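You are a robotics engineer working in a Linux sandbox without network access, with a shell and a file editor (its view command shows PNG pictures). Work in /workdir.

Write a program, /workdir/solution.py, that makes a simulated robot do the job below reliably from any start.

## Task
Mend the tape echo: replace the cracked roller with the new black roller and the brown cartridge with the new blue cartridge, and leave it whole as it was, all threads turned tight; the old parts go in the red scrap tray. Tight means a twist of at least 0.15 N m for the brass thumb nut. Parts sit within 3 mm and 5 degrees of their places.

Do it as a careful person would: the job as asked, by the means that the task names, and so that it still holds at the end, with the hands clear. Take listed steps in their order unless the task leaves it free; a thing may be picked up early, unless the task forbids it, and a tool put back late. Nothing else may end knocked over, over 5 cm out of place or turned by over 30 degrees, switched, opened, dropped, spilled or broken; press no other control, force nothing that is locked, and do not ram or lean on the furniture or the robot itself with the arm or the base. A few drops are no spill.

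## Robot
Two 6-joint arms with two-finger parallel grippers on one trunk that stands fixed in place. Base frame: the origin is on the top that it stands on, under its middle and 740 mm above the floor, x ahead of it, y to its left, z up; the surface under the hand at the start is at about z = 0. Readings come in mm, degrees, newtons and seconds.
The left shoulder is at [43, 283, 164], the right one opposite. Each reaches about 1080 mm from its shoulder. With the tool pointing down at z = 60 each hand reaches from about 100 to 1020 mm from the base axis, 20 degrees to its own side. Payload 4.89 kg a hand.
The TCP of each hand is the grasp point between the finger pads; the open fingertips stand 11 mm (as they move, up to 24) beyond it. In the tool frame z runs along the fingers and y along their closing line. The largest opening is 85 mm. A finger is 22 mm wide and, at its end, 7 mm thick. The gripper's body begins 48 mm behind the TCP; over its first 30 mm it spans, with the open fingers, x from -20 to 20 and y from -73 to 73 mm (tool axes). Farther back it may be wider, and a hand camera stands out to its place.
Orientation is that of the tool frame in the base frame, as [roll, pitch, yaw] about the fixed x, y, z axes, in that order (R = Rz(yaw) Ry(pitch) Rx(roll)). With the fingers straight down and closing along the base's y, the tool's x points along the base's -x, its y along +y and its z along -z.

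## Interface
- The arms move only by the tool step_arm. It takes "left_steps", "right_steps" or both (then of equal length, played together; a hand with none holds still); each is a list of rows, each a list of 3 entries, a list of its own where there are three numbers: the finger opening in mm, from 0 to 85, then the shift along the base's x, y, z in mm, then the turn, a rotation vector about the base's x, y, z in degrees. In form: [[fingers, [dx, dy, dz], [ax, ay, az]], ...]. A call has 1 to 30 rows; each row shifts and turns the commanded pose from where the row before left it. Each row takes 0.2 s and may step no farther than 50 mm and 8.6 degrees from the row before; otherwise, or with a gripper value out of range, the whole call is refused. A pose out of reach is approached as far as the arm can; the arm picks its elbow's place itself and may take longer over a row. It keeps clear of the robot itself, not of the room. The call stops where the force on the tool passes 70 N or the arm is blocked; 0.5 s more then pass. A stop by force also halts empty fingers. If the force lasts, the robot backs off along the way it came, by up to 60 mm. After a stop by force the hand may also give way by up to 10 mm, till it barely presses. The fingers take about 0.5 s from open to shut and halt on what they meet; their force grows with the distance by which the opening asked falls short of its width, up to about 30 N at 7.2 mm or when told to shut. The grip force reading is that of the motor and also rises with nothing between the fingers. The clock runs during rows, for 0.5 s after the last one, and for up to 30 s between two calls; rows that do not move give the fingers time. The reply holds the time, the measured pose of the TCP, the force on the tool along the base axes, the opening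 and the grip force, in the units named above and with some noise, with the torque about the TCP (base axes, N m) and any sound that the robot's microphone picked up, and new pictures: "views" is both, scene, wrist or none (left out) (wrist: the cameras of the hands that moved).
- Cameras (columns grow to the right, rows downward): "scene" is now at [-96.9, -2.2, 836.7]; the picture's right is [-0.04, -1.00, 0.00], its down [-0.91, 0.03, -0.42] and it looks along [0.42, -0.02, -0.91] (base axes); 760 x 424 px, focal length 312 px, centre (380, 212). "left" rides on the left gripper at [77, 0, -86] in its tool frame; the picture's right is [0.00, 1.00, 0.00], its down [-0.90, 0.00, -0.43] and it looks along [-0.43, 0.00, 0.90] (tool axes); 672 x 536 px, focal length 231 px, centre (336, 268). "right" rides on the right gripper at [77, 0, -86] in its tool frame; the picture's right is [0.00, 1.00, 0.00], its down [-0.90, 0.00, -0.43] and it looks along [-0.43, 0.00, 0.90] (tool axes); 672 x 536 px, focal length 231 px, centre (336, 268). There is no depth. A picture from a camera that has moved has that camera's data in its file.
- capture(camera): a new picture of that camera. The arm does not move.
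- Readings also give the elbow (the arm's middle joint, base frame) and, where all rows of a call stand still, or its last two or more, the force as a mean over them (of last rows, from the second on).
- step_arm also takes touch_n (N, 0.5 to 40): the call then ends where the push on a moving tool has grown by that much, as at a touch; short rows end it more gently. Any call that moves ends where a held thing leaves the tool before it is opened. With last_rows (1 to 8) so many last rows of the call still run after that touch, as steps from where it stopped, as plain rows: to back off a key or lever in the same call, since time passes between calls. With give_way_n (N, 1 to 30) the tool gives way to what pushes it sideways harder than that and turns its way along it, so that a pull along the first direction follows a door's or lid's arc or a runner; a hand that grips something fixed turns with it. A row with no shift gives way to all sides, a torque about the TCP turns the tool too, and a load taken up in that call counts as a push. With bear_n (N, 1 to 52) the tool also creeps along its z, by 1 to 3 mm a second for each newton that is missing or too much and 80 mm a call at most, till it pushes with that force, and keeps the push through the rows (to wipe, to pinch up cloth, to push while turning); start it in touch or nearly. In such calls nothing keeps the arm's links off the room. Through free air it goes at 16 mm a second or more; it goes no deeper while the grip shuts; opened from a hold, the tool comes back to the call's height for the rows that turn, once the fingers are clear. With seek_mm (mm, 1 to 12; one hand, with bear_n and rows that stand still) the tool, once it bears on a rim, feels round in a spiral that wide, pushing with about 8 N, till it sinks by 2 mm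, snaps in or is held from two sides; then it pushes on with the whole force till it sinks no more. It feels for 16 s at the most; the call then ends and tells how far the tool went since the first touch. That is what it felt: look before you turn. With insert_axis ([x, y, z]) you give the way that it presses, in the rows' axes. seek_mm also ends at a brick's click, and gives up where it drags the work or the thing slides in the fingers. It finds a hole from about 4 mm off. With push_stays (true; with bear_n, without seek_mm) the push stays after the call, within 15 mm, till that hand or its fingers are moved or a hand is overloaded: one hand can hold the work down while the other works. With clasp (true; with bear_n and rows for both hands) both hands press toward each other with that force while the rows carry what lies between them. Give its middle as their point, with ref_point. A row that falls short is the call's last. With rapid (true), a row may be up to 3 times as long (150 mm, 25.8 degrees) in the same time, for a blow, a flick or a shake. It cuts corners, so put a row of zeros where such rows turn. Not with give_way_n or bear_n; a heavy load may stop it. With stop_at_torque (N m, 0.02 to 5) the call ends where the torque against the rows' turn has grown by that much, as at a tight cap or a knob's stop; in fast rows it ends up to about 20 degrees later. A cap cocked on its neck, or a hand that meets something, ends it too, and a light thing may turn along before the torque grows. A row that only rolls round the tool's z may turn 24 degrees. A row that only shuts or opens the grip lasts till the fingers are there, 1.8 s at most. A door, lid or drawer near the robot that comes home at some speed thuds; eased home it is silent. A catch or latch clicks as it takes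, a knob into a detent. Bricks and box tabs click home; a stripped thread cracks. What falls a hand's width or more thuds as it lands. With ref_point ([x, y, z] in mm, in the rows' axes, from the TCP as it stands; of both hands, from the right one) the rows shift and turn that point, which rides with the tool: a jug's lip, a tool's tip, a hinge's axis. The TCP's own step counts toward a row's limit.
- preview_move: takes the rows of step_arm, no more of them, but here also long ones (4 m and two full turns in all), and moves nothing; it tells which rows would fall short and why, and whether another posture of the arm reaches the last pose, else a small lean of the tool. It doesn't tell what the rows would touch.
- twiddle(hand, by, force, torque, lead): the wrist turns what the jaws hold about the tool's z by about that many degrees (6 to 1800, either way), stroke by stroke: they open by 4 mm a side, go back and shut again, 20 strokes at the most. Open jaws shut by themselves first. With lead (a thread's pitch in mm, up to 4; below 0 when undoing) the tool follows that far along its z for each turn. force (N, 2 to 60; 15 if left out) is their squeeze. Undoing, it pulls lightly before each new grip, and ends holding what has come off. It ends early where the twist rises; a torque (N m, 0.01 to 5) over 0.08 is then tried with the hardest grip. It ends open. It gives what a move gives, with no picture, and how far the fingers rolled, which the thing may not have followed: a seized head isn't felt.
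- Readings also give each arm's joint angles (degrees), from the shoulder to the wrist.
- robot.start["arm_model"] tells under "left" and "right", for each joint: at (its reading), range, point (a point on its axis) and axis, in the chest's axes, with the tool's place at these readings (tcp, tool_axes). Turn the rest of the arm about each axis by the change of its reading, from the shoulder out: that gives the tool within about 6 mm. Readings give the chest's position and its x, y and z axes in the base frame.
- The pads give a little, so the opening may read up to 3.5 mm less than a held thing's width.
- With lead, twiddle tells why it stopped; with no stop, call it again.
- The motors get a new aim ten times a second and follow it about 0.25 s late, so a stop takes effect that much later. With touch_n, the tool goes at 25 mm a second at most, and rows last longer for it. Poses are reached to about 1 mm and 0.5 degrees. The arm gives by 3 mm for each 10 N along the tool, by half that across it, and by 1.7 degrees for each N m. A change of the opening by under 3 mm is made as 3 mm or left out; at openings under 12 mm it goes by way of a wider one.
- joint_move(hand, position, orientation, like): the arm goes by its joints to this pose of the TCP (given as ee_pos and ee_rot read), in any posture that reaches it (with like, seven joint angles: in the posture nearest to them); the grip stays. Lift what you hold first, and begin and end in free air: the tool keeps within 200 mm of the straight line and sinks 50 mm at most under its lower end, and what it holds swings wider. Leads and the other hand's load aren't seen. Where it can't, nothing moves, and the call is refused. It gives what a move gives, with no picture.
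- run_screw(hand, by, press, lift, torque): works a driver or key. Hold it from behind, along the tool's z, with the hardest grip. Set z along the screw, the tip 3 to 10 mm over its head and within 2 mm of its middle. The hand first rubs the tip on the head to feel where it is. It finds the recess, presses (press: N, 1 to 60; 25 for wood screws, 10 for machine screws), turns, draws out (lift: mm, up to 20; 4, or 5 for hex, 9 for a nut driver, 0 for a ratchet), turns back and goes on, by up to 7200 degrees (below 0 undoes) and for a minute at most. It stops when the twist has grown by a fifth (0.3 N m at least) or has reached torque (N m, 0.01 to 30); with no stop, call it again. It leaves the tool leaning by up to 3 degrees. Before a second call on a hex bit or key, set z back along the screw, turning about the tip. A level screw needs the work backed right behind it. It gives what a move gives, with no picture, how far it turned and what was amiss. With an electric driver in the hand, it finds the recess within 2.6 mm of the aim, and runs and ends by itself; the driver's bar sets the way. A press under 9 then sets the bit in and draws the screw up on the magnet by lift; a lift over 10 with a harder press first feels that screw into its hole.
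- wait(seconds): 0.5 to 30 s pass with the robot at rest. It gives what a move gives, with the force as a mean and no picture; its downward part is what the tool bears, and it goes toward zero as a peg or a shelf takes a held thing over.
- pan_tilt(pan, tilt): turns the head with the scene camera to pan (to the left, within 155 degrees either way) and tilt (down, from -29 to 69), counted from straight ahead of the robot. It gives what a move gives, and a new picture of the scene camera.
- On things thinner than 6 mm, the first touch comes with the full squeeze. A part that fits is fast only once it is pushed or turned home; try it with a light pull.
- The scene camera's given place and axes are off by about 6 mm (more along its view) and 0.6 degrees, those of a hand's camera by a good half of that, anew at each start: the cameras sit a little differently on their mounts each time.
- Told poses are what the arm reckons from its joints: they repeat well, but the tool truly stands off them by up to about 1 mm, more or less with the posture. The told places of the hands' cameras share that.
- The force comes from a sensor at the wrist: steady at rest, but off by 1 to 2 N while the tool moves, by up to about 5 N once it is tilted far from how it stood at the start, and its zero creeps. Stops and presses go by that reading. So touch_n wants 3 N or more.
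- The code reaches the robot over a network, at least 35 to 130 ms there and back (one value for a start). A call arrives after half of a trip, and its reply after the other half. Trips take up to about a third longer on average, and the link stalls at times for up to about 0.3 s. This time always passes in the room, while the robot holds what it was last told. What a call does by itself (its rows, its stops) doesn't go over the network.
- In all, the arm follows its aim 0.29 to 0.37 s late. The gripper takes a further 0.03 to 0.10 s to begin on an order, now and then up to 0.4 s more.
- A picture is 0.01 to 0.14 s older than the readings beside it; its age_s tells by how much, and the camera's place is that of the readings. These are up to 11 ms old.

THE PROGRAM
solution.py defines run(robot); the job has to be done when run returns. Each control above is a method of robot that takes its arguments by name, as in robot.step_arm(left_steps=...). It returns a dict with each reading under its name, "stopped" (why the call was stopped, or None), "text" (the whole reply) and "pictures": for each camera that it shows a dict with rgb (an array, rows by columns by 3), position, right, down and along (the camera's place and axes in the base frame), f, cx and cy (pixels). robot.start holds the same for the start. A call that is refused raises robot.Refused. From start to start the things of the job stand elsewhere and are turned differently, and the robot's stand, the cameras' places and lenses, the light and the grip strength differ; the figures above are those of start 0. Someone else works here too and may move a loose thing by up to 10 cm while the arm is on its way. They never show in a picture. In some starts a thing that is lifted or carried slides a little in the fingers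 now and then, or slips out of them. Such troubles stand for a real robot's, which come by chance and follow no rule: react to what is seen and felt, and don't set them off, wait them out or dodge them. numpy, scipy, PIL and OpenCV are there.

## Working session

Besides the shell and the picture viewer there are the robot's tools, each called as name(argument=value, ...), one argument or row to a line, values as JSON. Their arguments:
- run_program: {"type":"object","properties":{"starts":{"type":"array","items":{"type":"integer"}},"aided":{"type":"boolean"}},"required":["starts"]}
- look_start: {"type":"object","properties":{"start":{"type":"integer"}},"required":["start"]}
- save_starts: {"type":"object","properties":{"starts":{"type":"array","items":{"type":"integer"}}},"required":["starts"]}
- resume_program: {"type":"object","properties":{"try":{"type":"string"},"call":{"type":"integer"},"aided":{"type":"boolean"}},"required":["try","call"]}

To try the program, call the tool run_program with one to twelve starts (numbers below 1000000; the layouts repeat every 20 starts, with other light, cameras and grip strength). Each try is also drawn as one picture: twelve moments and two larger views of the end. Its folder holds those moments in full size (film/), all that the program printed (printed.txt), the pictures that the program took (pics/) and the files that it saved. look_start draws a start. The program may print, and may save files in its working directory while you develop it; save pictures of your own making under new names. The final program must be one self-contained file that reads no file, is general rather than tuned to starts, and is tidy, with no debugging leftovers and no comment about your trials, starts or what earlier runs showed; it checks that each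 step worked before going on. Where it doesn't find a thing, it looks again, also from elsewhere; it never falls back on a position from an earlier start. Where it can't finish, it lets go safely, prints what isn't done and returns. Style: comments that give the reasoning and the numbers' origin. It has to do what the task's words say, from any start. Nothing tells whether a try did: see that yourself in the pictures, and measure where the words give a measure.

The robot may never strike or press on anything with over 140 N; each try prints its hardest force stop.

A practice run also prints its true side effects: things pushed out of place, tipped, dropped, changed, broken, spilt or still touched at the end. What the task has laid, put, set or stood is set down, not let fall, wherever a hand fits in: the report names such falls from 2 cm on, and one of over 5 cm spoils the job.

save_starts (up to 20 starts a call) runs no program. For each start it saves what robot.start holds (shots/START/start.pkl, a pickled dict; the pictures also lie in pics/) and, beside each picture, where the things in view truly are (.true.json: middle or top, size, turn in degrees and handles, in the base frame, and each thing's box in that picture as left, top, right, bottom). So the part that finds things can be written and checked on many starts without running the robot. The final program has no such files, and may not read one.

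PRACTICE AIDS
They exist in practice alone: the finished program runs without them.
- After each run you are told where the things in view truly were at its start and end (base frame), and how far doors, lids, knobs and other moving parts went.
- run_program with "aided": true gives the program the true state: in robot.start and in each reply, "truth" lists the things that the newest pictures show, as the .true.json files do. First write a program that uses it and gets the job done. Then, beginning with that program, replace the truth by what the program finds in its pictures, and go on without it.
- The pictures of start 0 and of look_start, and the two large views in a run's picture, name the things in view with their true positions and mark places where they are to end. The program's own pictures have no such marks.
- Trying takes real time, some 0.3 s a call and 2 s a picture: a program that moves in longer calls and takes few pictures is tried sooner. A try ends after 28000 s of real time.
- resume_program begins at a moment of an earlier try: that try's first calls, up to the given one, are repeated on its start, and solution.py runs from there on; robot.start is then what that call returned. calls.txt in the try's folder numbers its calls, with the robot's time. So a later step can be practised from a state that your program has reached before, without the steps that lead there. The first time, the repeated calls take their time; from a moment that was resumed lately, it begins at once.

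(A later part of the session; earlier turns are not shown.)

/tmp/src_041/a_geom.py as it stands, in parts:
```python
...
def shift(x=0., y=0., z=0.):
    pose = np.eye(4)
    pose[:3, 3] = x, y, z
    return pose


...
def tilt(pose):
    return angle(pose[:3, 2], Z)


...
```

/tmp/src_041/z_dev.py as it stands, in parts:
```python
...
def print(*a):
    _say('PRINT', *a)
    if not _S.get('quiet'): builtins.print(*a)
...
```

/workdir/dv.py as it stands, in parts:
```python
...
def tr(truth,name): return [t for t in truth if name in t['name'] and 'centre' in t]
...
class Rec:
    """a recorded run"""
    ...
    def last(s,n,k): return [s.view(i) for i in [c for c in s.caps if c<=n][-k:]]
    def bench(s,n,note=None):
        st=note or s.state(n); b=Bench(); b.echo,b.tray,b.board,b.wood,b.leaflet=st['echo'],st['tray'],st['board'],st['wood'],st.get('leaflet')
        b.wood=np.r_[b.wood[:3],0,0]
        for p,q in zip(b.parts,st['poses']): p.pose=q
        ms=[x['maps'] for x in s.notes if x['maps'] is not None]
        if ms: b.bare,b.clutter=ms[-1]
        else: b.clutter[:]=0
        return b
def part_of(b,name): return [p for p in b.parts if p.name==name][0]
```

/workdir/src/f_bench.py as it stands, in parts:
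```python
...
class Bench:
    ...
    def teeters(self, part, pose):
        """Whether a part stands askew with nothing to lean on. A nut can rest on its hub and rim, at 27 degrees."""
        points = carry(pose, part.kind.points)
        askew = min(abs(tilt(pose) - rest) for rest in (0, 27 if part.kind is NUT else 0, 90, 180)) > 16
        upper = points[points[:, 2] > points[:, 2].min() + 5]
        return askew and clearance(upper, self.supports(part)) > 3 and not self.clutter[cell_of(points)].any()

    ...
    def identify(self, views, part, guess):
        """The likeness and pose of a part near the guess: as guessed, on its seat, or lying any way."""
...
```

```bash
J=/tmp/bash_jobs.1000/112758a05efb; ls $J; cat $J/rc 2>/dev/null; cat $J/stdout; cat $J/stderr | tail; wc -l /tmp/a.txt /tmp/b.txt; pgrep -af id2.py
```

```text
pid
rc
stderr
stdout
waiter
0
38 153 237 cracked roll old 0.78 t0 e3 | new 0.79 t0 e3.1 | true t0 z90.0 10s
38 156 190 cover old 0.31 t180 e219 | new 0.08 t26 e209.7 | true t143 z37.0 32s
38 156 253 cover old 0.60 t178 e294 | new 0.12 t26 e283.9 | true t143 z37.0 30s
38 156 259 cover old 0.40 t90 e144 | new 0.11 t0 e135.1 | true t143 z37.0 33s
38 156 271 cover old 0.30 t0 e255 | new 0.31 t86 e271.3 | true t143 z37.0 31s
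39 155 488 red cap old 0.60 t31 e2 | new 0.76 t106 e1.4 | true t86 z8.0 10s
39 161 385 new roller old 0.28 t82 e124 | new 0.25 t67 e124.8 | true t0 z15.0 11s
39 161 406 new roller old 0.47 t33 e347 | new 0.55 t76 e75.3 | true t0 z15.0 12s
39 161 418 new roller old 0.37 t79 e114 | new 0.58 t29 e242.5 | true t0 z15.0 12s
39 161 448 new roller old 0.32 t44 e61 | new 0.30 t89 e123.2 | true t0 z15.0 13s
39 161 460 new roller old 0.31 t34 e67 | new 0.55 t36 e322.8 | true t0 z15.0 13s
39 161 472 new roller old 0.27 t53 e64 | new 0.47 t70 e107.7 | true t0 z15.0 13s
39 162 343 new roller old 0.34 t33 e59 | new 0.23 t57 e60.3 | true t129 z13.0 12s
39 162 358 new roller old 0.24 t80 e68 | new 0.24 t39 e163.3 | true t129 z13.0 12s
39 162 400 new roller old 0.25 t39 e44 | new 0.23 t70 e60.6 | true t129 z13.0 13s
39 162 406 new roller old 0.36 t34 e96 | new 0.27 t30 e43.4 | true t129 z13.0 13s
39 162 418 new roller old 0.42 t85 e46 | new 0.50 t82 e47.1 | true t129 z13.0 12s
39 163 512 cracked roll old 0.54 t90 e43 | new 0.52 t83 e44.6 | true t0 z11.0 14s
39 163 532 cracked roll old 0.26 t24 e148 | new 0.80 t64 e59.5 | true t0 z11.0 13s
139 fine 952 s
   83 /tmp/a.txt
   75 /tmp/b.txt
  158 total
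```

```bash
cd /workdir; cat > id3.py <<'E'
"""id3.py runs...: identify again where the part was not there"""
from dv import *
import time
KEY={'red cap':'roller cap','new roller':'black roller','cover':'head cover'}
for run in sys.argv[1:]:
    R=Rec(run); k=0
    for x in R.notes:
        if x['tag']!='inspect' or x['score']>.72 or x['name']=='cover': continue
        n=x['n']; b=R.bench(n,x); p=part_of(b,x['name']); key='nut' if 'nut' in p.name else KEY.get(p.name,p.name)
        caps=[c for c in R.caps if c<=n][-2:]
        ts=[t for c in caps for t in tr(R.calls[c][2].get('truth') or [],key)]
        if any(norm(t['centre']-x['pose'][:3,3])<45 for t in ts) and key!='nut': continue
        if key=='nut' and any(norm(t['centre']-x['pose'][:3,3])<8 for t in ts): continue
        k+=1
        if k>7: continue
        V=R.last(n,2); t0=time.time(); l,P=b.identify(V,p,shift(*x['pose'][:3,3])); dt=time.time()-t0
        e=min([norm(t['centre']-P[:3,3]) for t in ts],default=999)
        print(run[1:3],run[9:],n,p.name[:12],'old %.2f new %.2f t%.0f'%(x['score'],l,tilt(P)),P[:3,3].round(),'true %.0f away'%e,'teeters' if b.teeters(p,P) else '','%.0fs'%dt,flush=True)
E
(timeout 560 python3 id3.py $(ls runs | grep '^03[89]') > /tmp/a.txt 2>&1 & timeout 560 python3 id3.py $(ls -r runs | grep '^04[01]') > /tmp/b.txt 2>&1; wait); cat /tmp/a.txt /tmp/b.txt | wc -l; cat /tmp/a.txt /tmp/b.txt | awk '{for(i=1;i<=NF;i++){if($i=="old")o=$(i+1); if($i=="new"&&$(i+1)~/^0/)n=$(i+1)} if(o>=.55||n>=.55||$0!~/old/)print}'
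```

```text
43
39 161 406 new roller old 0.47 new 0.55 t76 [366. 214.  60.] true 75 away  12s
39 161 412 new roller old 0.61 new 0.53 t67 [ 199. -118.   96.] true 321 away  12s
39 161 418 new roller old 0.37 new 0.60 t66 [328. 303.  16.] true 141 away  11s
39 162 412 new roller old 0.48 new 0.60 t31 [187. -33.  93.] true 999 away  12s
39 163 525 cracked roll old 0.45 new 0.57 t59 [ 284. -154.   22.] true 999 away  13s
41 167 368 new roller old 0.53 new 0.90 t0 [251.  -7.  86.] true 2 away  7s
41 161 528 new roller old 0.56 new 0.80 t57 [297. 217.  31.] true 132 away  9s
40 167 310 new roller old 0.58 new 0.61 t54 [394. 220.  24.] true 187 away  12s
40 167 316 new roller old 0.57 new 0.71 t50 [391. 219.  26.] true 188 away  11s
40 167 361 new roller old 0.38 new 0.68 t82 [444. -23.  47.] true 435 away  12s
40 167 385 new roller old 0.57 new 0.69 t61 [390. 222.  33.] true 184 away  13s
40 167 397 new roller old 0.31 new 0.55 t31 [385. 235.  28.] true 171 away  13s
```

```bash
cd /workdir; ls; wc -l src/*; cat build.sh; cat src/f_bench.py
```

```text
M0.npy
__pycache__
build.sh
chk.py
dr.py
drop.py
dv.py
e1.py
e10.py
e11.py
e12.py
e13.py
e2.py
e3.py
e4.py
e5.py
e6.py
e7.py
e8.py
e9.py
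ed.py
id2.py
id3.py
idtest.py
lg.sh
lib0.py
mk.sh
mont.py
ortho.py
pics
rank.py
runs
sb.sh
shots
solution.py
src
start0
t1.py
t2.py
t3.py
t4.py
t5.py
t6.py
t7.py
t8.py
t9.py
v
why.py
   142 src/a_geom.py
   226 src/b_fit.py
   201 src/c_models.py
   371 src/f_bench.py
   201 src/m_arm.py
   451 src/n_hand.py
   388 src/p_job.py
    57 src/z_dev.py
  2037 total
#!/bin/bash
# build.sh [final | extra.py]
cd /workdir
if [ "$1" = final ]; then cat src/[a-y]_*.py | grep -v '^ *note(' > solution.py; else cat src/[a-z]_*.py $1 > solution.py; fi
python3 -m py_compile solution.py && wc -l solution.py


# ---------------------------------------------------------------------------------------------
# The bench: what stands where on the table
# ---------------------------------------------------------------------------------------------

CELL = 4.  # mm; the maps cover all that the working arm can reach in front of the robot
CELLS = np.stack(np.meshgrid(np.arange(0, 900, CELL), np.arange(-700, 800, CELL), [0.], indexing='ij'), -1)[:, :, 0]


def cell_of(points):
    index = np.round((np.asarray(points)[..., :2] - CELLS[0, 0, :2]) / CELL).astype(int)
    return tuple(np.moveaxis(np.clip(index, 0, np.array(CELLS.shape[:2]) - 1), -1, 0))


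def disc(radius):
    size = 2 * int(np.ceil(radius / CELL)) + 1
    return cv2.getStructuringElement(cv2.MORPH_ELLIPSE, (size, size))


def height_map(solids):
    """The highest of the solids over each cell."""
    corners = [carry(pose, list(itertools.product(*box.T))) for pose, shape in solids for box in shape]
    heights = np.zeros(CELLS.shape[:2], np.float32)
    for box in sorted(corners, key=lambda box: box[:, 2].max()):
        cv2.fillConvexPoly(heights, cv2.convexHull(np.c_[cell_of(box)[::-1]].astype(np.int32)), box[:, 2].max())
    return heights


def seen_from_above(view, layer, z, solids=()):
    """A layer of a picture laid out on the map at height z, and the cells that are in view."""
    points = CELLS + z * Z
    return view.pick(layer, view.project(points)), view.sees(points.reshape(-1, 3), solids).reshape(CELLS.shape[:2])


def likely_rectangles(layers, half_x, half_y):
    """Poses on the map of rectangles along whose sides the (layer, seen) pairs step up inward; the best first.

    The steps are capped and the strongest side is left out, so that four faint sides beat a glaring edge.
    """
    slopes, found = [], []
    for layer, seen in layers:
        slope = np.dstack([cv2.Sobel(layer, cv2.CV_32F, *order, ksize=5) / 32 for order in ((0, 1), (1, 0))])
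        slope = np.nan_to_num(slope) * cv2.erode(seen.astype(np.uint8), disc(8))[..., None]
        slopes.append(slope - cv2.blur(slope, (9, 9)))  # glare and shadows slope gently
    rim = rectangle(ORIGIN, half_x, half_y, ANY, 2)
    for yaw in range(-90, 90, 4):
        sides, frame = [], turn(Z, yaw)
        for out in (X, -X, Y, -Y):
            side, kernel = carry(frame, rim[rim[:, 6:9] @ out > 0.5, :3]), np.zeros((61, 61), np.float32)
            np.add.at(kernel, tuple(np.round(side[:, :2].T / CELL + 30).astype(int)), 1 / len(side))
            steps = sum(np.clip(slope @ carry(frame, -out)[:2], -0.25, 0.25) for slope in slopes)
            sides.append(cv2.filter2D(steps.astype(np.float32), -1, kernel))
        fits = np.sum(sides, axis=0) - np.max(sides, axis=0)
        peaks = np.argwhere((fits == cv2.dilate(fits, np.ones((7, 7)))) & (fits > 0.7 * fits.max()))
        found += [(fits[i, j], yaw, i, j) for i, j in peaks]
    return [standing(CELLS[i, j], yaw) for _, yaw, i, j in sorted(found, reverse=True)[:10]]


FLAT = [6, 6, 0.01, 0.01, 0.01, 5]  # slack of a thing that stands on the table
FREE = [5, 5, 5, 12, 12, 10]  # of a part that may lie any way
CERTAIN, LIKELY = 0.78, 0.6  # likenesses


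class Bench:
    def __init__(self):
        self.echo = self.tray = self.board = self.leaflet = None
        self.nuts = [Part(f'{side} thumb nut', NUT, (28, y, 124.15)) for side, y in (('left', 85), ('right', -85))]
        self.cover, self.cap = Part('cover', COVER, (28, 0, 127.4)), Part('red cap', CAP, (11, -38, 102))
        self.rollers = [Part(name, kind, (11, -38, 89.5))
                        for name, kind in zip(('cracked roller', 'new roller'), ROLLERS)]
        self.cartridges = [Part(name, kind, (28, 32, 90))
                           for name, kind in zip(('brown cartridge', 'blue cartridge'), CARTRIDGES)]
        self.parts = [*self.nuts, self.cover, self.cap, *self.rollers, *self.cartridges]
        self.wood = np.zeros(5)  # the table's tint
        self.bare = np.zeros(CELLS.shape[:2], bool)  # where the table is known to be empty
        self.clutter = np.full(CELLS.shape[:2], 280, np.float32)  # how high unknown things may stand

    def seat(self, part):
        return self.echo @ part.seat

    def offset(self, part):
        """How far a part lies from its seat: sideways, upward and in degrees."""
        off = inv(self.seat(part)) @ part.pose
        spin = 0 if part.kind.is_round else abs(wrap(heading(off), 180))
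        return norm(off[:2, 3]), off[2, 3], max(tilt(off), spin)

    def in_tray(self, part):
        """Whether a part lies low down between the tray's walls."""
        points = carry(inv(self.tray) @ part.pose, part.kind.points)
        return (abs(points[:, :2]) < (60, 75)).all() and points[:, 2].min() < 12

    def loose(self, but=None):
        """The solids of the parts."""
        return [(part.pose, part.kind.shape) for part in self.parts if part is not but and part.pose is not None]

    def supports(self, but=None):
        """The solids that a part can rest on."""
        fixed = [(self.echo, ECHO), (self.tray, TRAY), (self.board, BOARD)]
        return [solid for solid in fixed if solid[0] is not None] + self.loose(but)

    def solids(self, but=None):
        return self.supports(but) + ([] if self.leaflet is None else [(self.leaflet, LEAFLET)])

    def heights(self, but=None):
        return np.maximum(height_map(self.solids(but)), self.clutter)

    def painted(self, view, paint):
        if paint not in view.masks:
            view.masks[paint] = paint(*np.moveaxis(view.tint - self.wood, 2, 0)).astype(np.float32)
        return view.masks[paint]

    def spots(self, view, paint, width):
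        """The middles of the patches in a picture that have this paint and about this width."""
        mask = cv2.morphologyEx(self.painted(view, paint).astype(np.uint8), cv2.MORPH_CLOSE, np.ones((3, 3)))
        _, _, stats, middles = cv2.connectedComponentsWithStats(mask)
        found = []
        for area, middle in zip(stats[1:, cv2.CC_STAT_AREA], middles[1:]):
            depth = carry(inv(view.pose), view.at_height(middle, 10))[2]
            if area > 5 and 0.12 < area * (depth / view.f / width) ** 2 < 6:
                found.append(middle)
        return found

    def read_wood(self, views):
        """Bare wood makes up most of what lies within easy reach."""
        near = (abs(CELLS[..., 0] - 300) < 150) & (abs(CELLS[..., 1]) < 550)
        tints = [tint[seen & near] for tint, seen in (seen_from_above(view, view.tint[..., :3], 0) for view in views)]
        self.wood[:3] = np.median(np.vstack(tints), axis=0)

    def find_echo(self, views):
        """Two brass spots as far apart as the studs suggest a pose; the edges decide."""
        best = 0.3, None
        left, right = (nut.seat[:3, 3] for nut in self.nuts)
        for view in views:
            spots = [view.at_height(spot, left[2]) for spot in self.spots(view, brass, NUT.width)]
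            for a, b in itertools.permutations(spots, 2):
                if abs(norm(a - b) - norm(left - right)) < 12:
                    yaw = np.degrees(np.arctan2(*(a - b)[1::-1])) - 90
                    guess = standing((a + b) / 2, yaw) @ shift(*-(left + right) / 2)
                    pose, found = self.fit_closed_echo([view], guess, FLAT, (5, 4, 3, 2, 2))
                    best = max(best, (found, pose), key=lambda pair: pair[0])
        self.echo = best[1]
        return self.echo is not None

    def fit_closed_echo(self, views, guess, slack, reaches, mount_slack=None):
        model = joined(deck_edges, placed(cover_marks, self.cover.seat))
        lid = [(guess @ self.cover.seat, COVER.shape[1:])]
        return fit(views, model, guess, slack, reaches, lid, mount_slack)

    def fit_echo_and_mount(self, views):
        """How well the closed echo fits, its pose, and the camera's seat on the hand.

        The cover's slots repeat every 8 mm, so a poor fit is begun again that far to each side.
        """
        best = 0, self.echo, np.eye(4)
        for step in sorted(itertools.product(range(-16, 17, 8), repeat=2), key=norm) if len(views) > 2 else ():
            for view in views:
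                view.pose = view.told
            echo, found = self.fit_closed_echo(views, self.echo @ shift(*step), [6, 6, 1, 0.01, 0.01, 2],
                                               (12, 10, 8, 6, 4, 3, 2, 2, 1.5, 1.5), [4, 4, 4, 1, 1, 1])
            best = max(best, (found, echo, inv(views[0].told) @ views[0].pose), key=lambda result: result[0])
            if found > 0.82:
                break
        return best

    def find_rectangle(self, views, layer_of, shape, model):
        """The pose of a flat thing that stands out in a layer of the pictures, or None."""
        best, (half_x, half_y, height) = (0.45, None), shape[:, 1].max(0)
        layers = [seen_from_above(view, layer_of(view), height, self.solids()) for view in views]
        for guess in likely_rectangles(layers, half_x, half_y) if views else ():
            pose, found = fit(views, model, guess, FLAT, (6, 4, 3, 2, 2), self.solids())
            best = max(best, (found, pose), key=lambda pair: pair[0])
        return best[1]

    def find_tray(self, views):
        self.tray = None
        self.tray = self.find_rectangle(views, lambda view: self.painted(view, scarlet), TRAY, tray_edges)
        return self.tray is not None

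    def find_board(self, views):
        """The board is wood too, but paler and less red than the table; other hues are left out."""
        def paleness(view):
            red, yellow, light = np.moveaxis(view.tint - self.wood, 2, 0)[:3]
            return np.where((abs(red) < 0.3) & (abs(yellow) < 0.25), light - red, np.nan).astype(np.float32)

        self.board = None
        self.board = self.find_rectangle(views, paleness, BOARD, board_edges)

    def find_leaflet(self, views):
        """Its picture of the blue cartridge suggests a pose; the edges decide."""
        best, model, picture = (0.3, None), placed(leaflet_edges, LEAFLET_FACE), carry(LEAFLET_FACE, (215, 48, 0))
        for view in views:
            for spot, yaw in itertools.product(self.spots(view, blue, 50), range(-30, 31, 6)):
                guess = standing(view.at_height(spot, picture[2]), yaw) @ shift(*-picture)
                pose, found = fit(views, model, guess, [10, 10, 2, 0.01, 0.01, 4], (6, 4, 3, 2))
                best = max(best, (found, pose), key=lambda pair: pair[0])
        self.leaflet = best[1]

    def map_table(self, views):
        """Mark the bare table, and how high the rest may stand.

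        Glare and shadows move with the camera, so one picture with wood in it clears a cell.
        A small strange patch is a part, a large one a heap of cloth or, if that was not
        found, the leaflet.
        """
        bare, seen = np.zeros((2, *CELLS.shape[:2]), bool)
        for view in views:
            is_wood, in_view = seen_from_above(view, self.painted(view, wood), 0, self.solids())
            bare, seen = bare | (in_view & (is_wood > 0.5)), seen | in_view
        known = cv2.dilate((height_map(self.solids()) > 0).astype(np.uint8), disc(14)) > 0
        strange = seen & ~bare & ~known & (CELLS[..., 0] > 200)
        strange = cv2.morphologyEx(strange.astype(np.uint8), cv2.MORPH_OPEN, disc(8))
        strange = cv2.morphologyEx(strange, cv2.MORPH_CLOSE, disc(16))
        _, patches, stats, _ = cv2.connectedComponentsWithStats(strange)
        small = stats[patches, cv2.CC_STAT_AREA] * CELL ** 2 < 85 ** 2
        self.clutter = (strange * np.where(small, 25, 280 if self.leaflet is None else 70)).astype(np.float32)
        self.bare = bare & (strange == 0)
        if self.leaflet is not None:  # the table ends behind it, and the floor is wood too
            self.bare &= carry(inv(self.leaflet), CELLS)[..., 0] < 190

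    def paint_share(self, views, part, paint, points):
        """For each row of points on a part, how many show the paint in the pictures that see them."""
        flat, painted, seen = points.reshape(-1, 3), 0, 0
        for view in views:
            in_view = view.sees(flat, self.solids(part))
            painted += in_view * view.pick(self.painted(view, paint), view.project(points)).ravel()
            seen += in_view
        painted, seen = (count.reshape(points.shape[:2]).sum(1) for count in (painted, seen))
        return painted / np.maximum(seen, 1.5 * points.shape[1])

    def suspects(self, views, part, near):
        """Points where a part might rest: patches of its paint with other paint round them, the likeliest first."""
        kind, found = part.kind, []
        ground = height_map(self.supports(part))
        highest = cv2.dilate(ground, disc(100 if kind is COVER else kind.width / 2)) + kind.foot + 16
        on_table = cv2.dilate((self.bare | (ground > 0)).astype(np.uint8), disc(44)) > 0
        decoys = [other.pose[:3, 3] for other in self.parts if other.pose is not None and other is not part]
        decoys += list(carry(self.echo, CONTROLS))
        for view, (paint, width) in itertools.product(views, kind.marks):
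            patch, border = (circle(ORIGIN, share * width, ANY, 10)[:, :3] for share in (0.3, 1))
            for spot in self.spots(view, paint, width):
                points = np.array([view.at_height(spot, z) for z in np.arange(kind.foot - 2, 200, 3)])
                cells = cell_of(points)
                in_view = view.sees(points, self.solids(part))
                points = points[in_view & on_table[cells] & (points[:, 2] < highest[cells])]
                if len(points):
                    shares = self.paint_share(views, part, paint, points[:, None] + patch)
                    best = points[shares > shares.max() - 0.02].mean(0)
                    doubt = self.paint_share(views, part, paint, (best + border)[None])[0]
                    doubt += min(norm((best - near)[:2]) / 600, 0.25) + 0.4 * (paint is not kind.marks[0][0])
                    doubt += 0.5 * (self.clutter[cell_of(best)] > 25 or best[0] < 140)  # on cloth, or by the robot
                    found.append((shares.max() - doubt, best))
        chosen = []
        for _, point in sorted(found, key=lambda pair: -pair[0]):
            if all(norm((point - other)[:2]) > 14 for other in chosen + decoys):
                chosen.append(point)
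        return chosen

    def refit(self, views, part, guess, slack, reaches=(5, 4, 3, 2, 2, 1.5)):
        """Fit a part to the pictures. Returns how like it they are, by edges and paint, and the pose."""
        kind = part.kind
        pose, found = fit(views, kind.edges, guess, slack, reaches, self.solids(part))
        core = carry(pose, 0.7 * kind.points[norm(kind.points, axis=1) < kind.width])
        return found * min(1, 0.3 + 2.5 * self.paint_share(views, part, kind.paint, core[None])[0]), pose

    def can_lie(self, part, pose):
        """A part neither floats, nor sinks into the table or the echo, nor takes the place of another."""
        points = carry(pose, part.kind.points)
        others = [(other.pose, other.kind.shape) for other in self.parts
                  if other.pose is not None and other is not part and COVER not in (other.kind, part.kind)]
        rests = (points[:, 2] - self.clutter[cell_of(points)]).min() < 13 or clearance(points, self.supports(part)) < 8
        sunk = min(points[:, 2].min(), clearance(points, [(self.echo, ECHO[:1])])) < -6
        return rests and not sunk and clearance(carry(pose, 0.5 * part.kind.points), others) > 0

    def floor(self, pose):
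        """The height of the flat surface under a pose: the deck, the board, the tray's floor or the table."""
        for frame, shape, z in ((self.echo, ECHO, DECK), (self.board, BOARD, 8), (self.tray, TRAY, TRAY_FLOOR)):
            if frame is not None and (abs(carry(inv(frame), pose[:3, 3])[:2]) < shape[:, 1, :2].max(0)).all():
                return z
        return 0

    def dropped(self, part, pose):
        """The pose moved up or down till the part stands on that surface."""
        return raised(pose, self.floor(pose) - carry(pose, part.kind.points)[:, 2].min())

    def teeters(self, part, pose):
        """Whether a part stands askew with nothing to lean on. A nut can rest on its hub and rim, at 27 degrees."""
        points = carry(pose, part.kind.points)
        askew = min(abs(tilt(pose) - rest) for rest in (0, 27 if part.kind is NUT else 0, 90, 180)) > 16
        upper = points[points[:, 2] > points[:, 2].min() + 5]
        return askew and clearance(upper, self.supports(part)) > 3 and not self.clutter[cell_of(points)].any()

    def is_reversed(self, views, part, pose):
        """Whether a cap or a nut lies the other way round than fitted; the outline would be the same.

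        The dark bore tells. The cap has it at one end only, where it is a third darker at least.
        The nut's opens 3.6 mm farther out on the hub's side, and the hub also props up the wheel.
        """
        def dimness(view, z):
            rings = carry(pose, [circle(z * Z, radius, ANY, 12)[:, :3] for radius in (1.7, 4.5)])
            return np.divide(*view.pick(view.rgb[..., 0], view.project(rings)).mean(1) + 1)

        votes = 0
        for view in views:
            facing = unit(carry(inv(pose), view.eye))[2]
            if view.sees(pose[None, :3, 3], self.solids(part))[0]:
                top = 2 / 3 if part.kind is CAP else dimness(view, np.sign(facing) * 4.55)
                votes += facing * (top - dimness(view, np.sign(facing) * part.kind.foot))
        if part.kind is NUT:
            on_hub, on_wheel = np.minimum(abs(pose[2, 3] - self.floor(pose) - np.array([NUT.foot, 4.55])), 4)
            votes += 0.04 * pose[2, 2] * (on_hub - on_wheel)
        return votes > 0.03

    def settle(self, views, part, guess):
        """Fit a part freely; if it comes out nearly level, lying flat on what is under it is the likelier.

        That holds all the more where the free fit has it sunk into that surface.
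        """
        likeness, pose = self.refit(views, part, guess, FREE)
        if part.kind.two_sided and tilt(pose) > 90:
            pose = pose @ turn(X, 180)
        if part.kind in (CAP, NUT) and self.is_reversed(views, part, pose):
            likeness, pose = self.refit(views, part, pose @ turn(X, 180), FREE)
        if min(tilt(pose), 180 - tilt(pose)) < 16:
            level = shift(*pose[:3, 3]) @ inv(tipped(pose[:3, 2] * np.sign(pose[2, 2]))) @ shift(*-pose[:3, 3]) @ pose
            sunk = (self.dropped(part, level) - level)[2, 3]
            lies_flat = self.floor(level) < DECK and -3 < sunk < 6
            slack = [4, 4, 0.3 if lies_flat else 4, 0.01, 0.01, 4]
            flat = self.refit(views, part, raised(level, lies_flat * sunk), slack, (3, 2, 2, 1.5))
            if flat[0] > likeness - 0.07 - 0.05 * lies_flat * max(0, sunk):
                likeness, pose = flat
        likeness *= 1 if self.can_lie(part, pose) else 0.4
        return likeness, raised(pose, max(0, -carry(pose, part.kind.points)[:, 2].min()))

    def identify(self, views, part, guess):
        """The likeness and pose of a part near the guess: as guessed, on its seat, or lying any way."""
        kind = part.kind
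        steps = [np.array([x, y, 0]) * kind.width / 4.5 for x in (0, -1, 1) for y in (0, -1, 1)]

        def rank(result):
            """A box's underside is a bare outline, which fits more easily than a face with marks on it."""
            likeness, pose = result
            return likeness - 0.15 * (tilt(pose) > 70 and not kind.is_round) - 0.2 * self.teeters(part, pose)

        def likeliest(poses, slack, count):
            fits = [self.refit(views, part, pose, slack, (kind.width / 4, kind.width / 6, 3, 2)) for pose in poses]
            return [pose for _, pose in sorted(fits, key=rank, reverse=True)[:count]]

        def any_way(point):
            swept = sweep(views, kind.edges, point, kind.attitudes(), min(6, kind.shape[:, 1].max() / 6))
            return likeliest(swept[:24], FREE, 5)

        def starts():
            yield guess
            if norm((self.seat(part) - guess)[:2, 3]) < 20:
                yield from (raised(self.seat(part), up) for up in (0, 5))
            for point in self.suspects(views, part, guess[:3, 3])[:3] + [guess[:3, 3]]:
                flat = [standing(point + step, heading(guess)) for step in steps]
                yield from likeliest([self.dropped(part, pose) for pose in flat], FLAT, 1)
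                yield from any_way(point)
            yield from any_way(best[1][:3, 3])  # by now often a better middle than the paint gives

        best = 0, guess
        for start in starts():
            found = [self.settle(views, part, start)]
            if tilt(found[0][1]) > 60 and found[0][0] > 0.3:
                found.append(self.settle(views, part, found[0][1] @ turn(X, 180)))
            best = max(best, *found, key=rank)
            if rank(best) > CERTAIN:
                break
        return best
```

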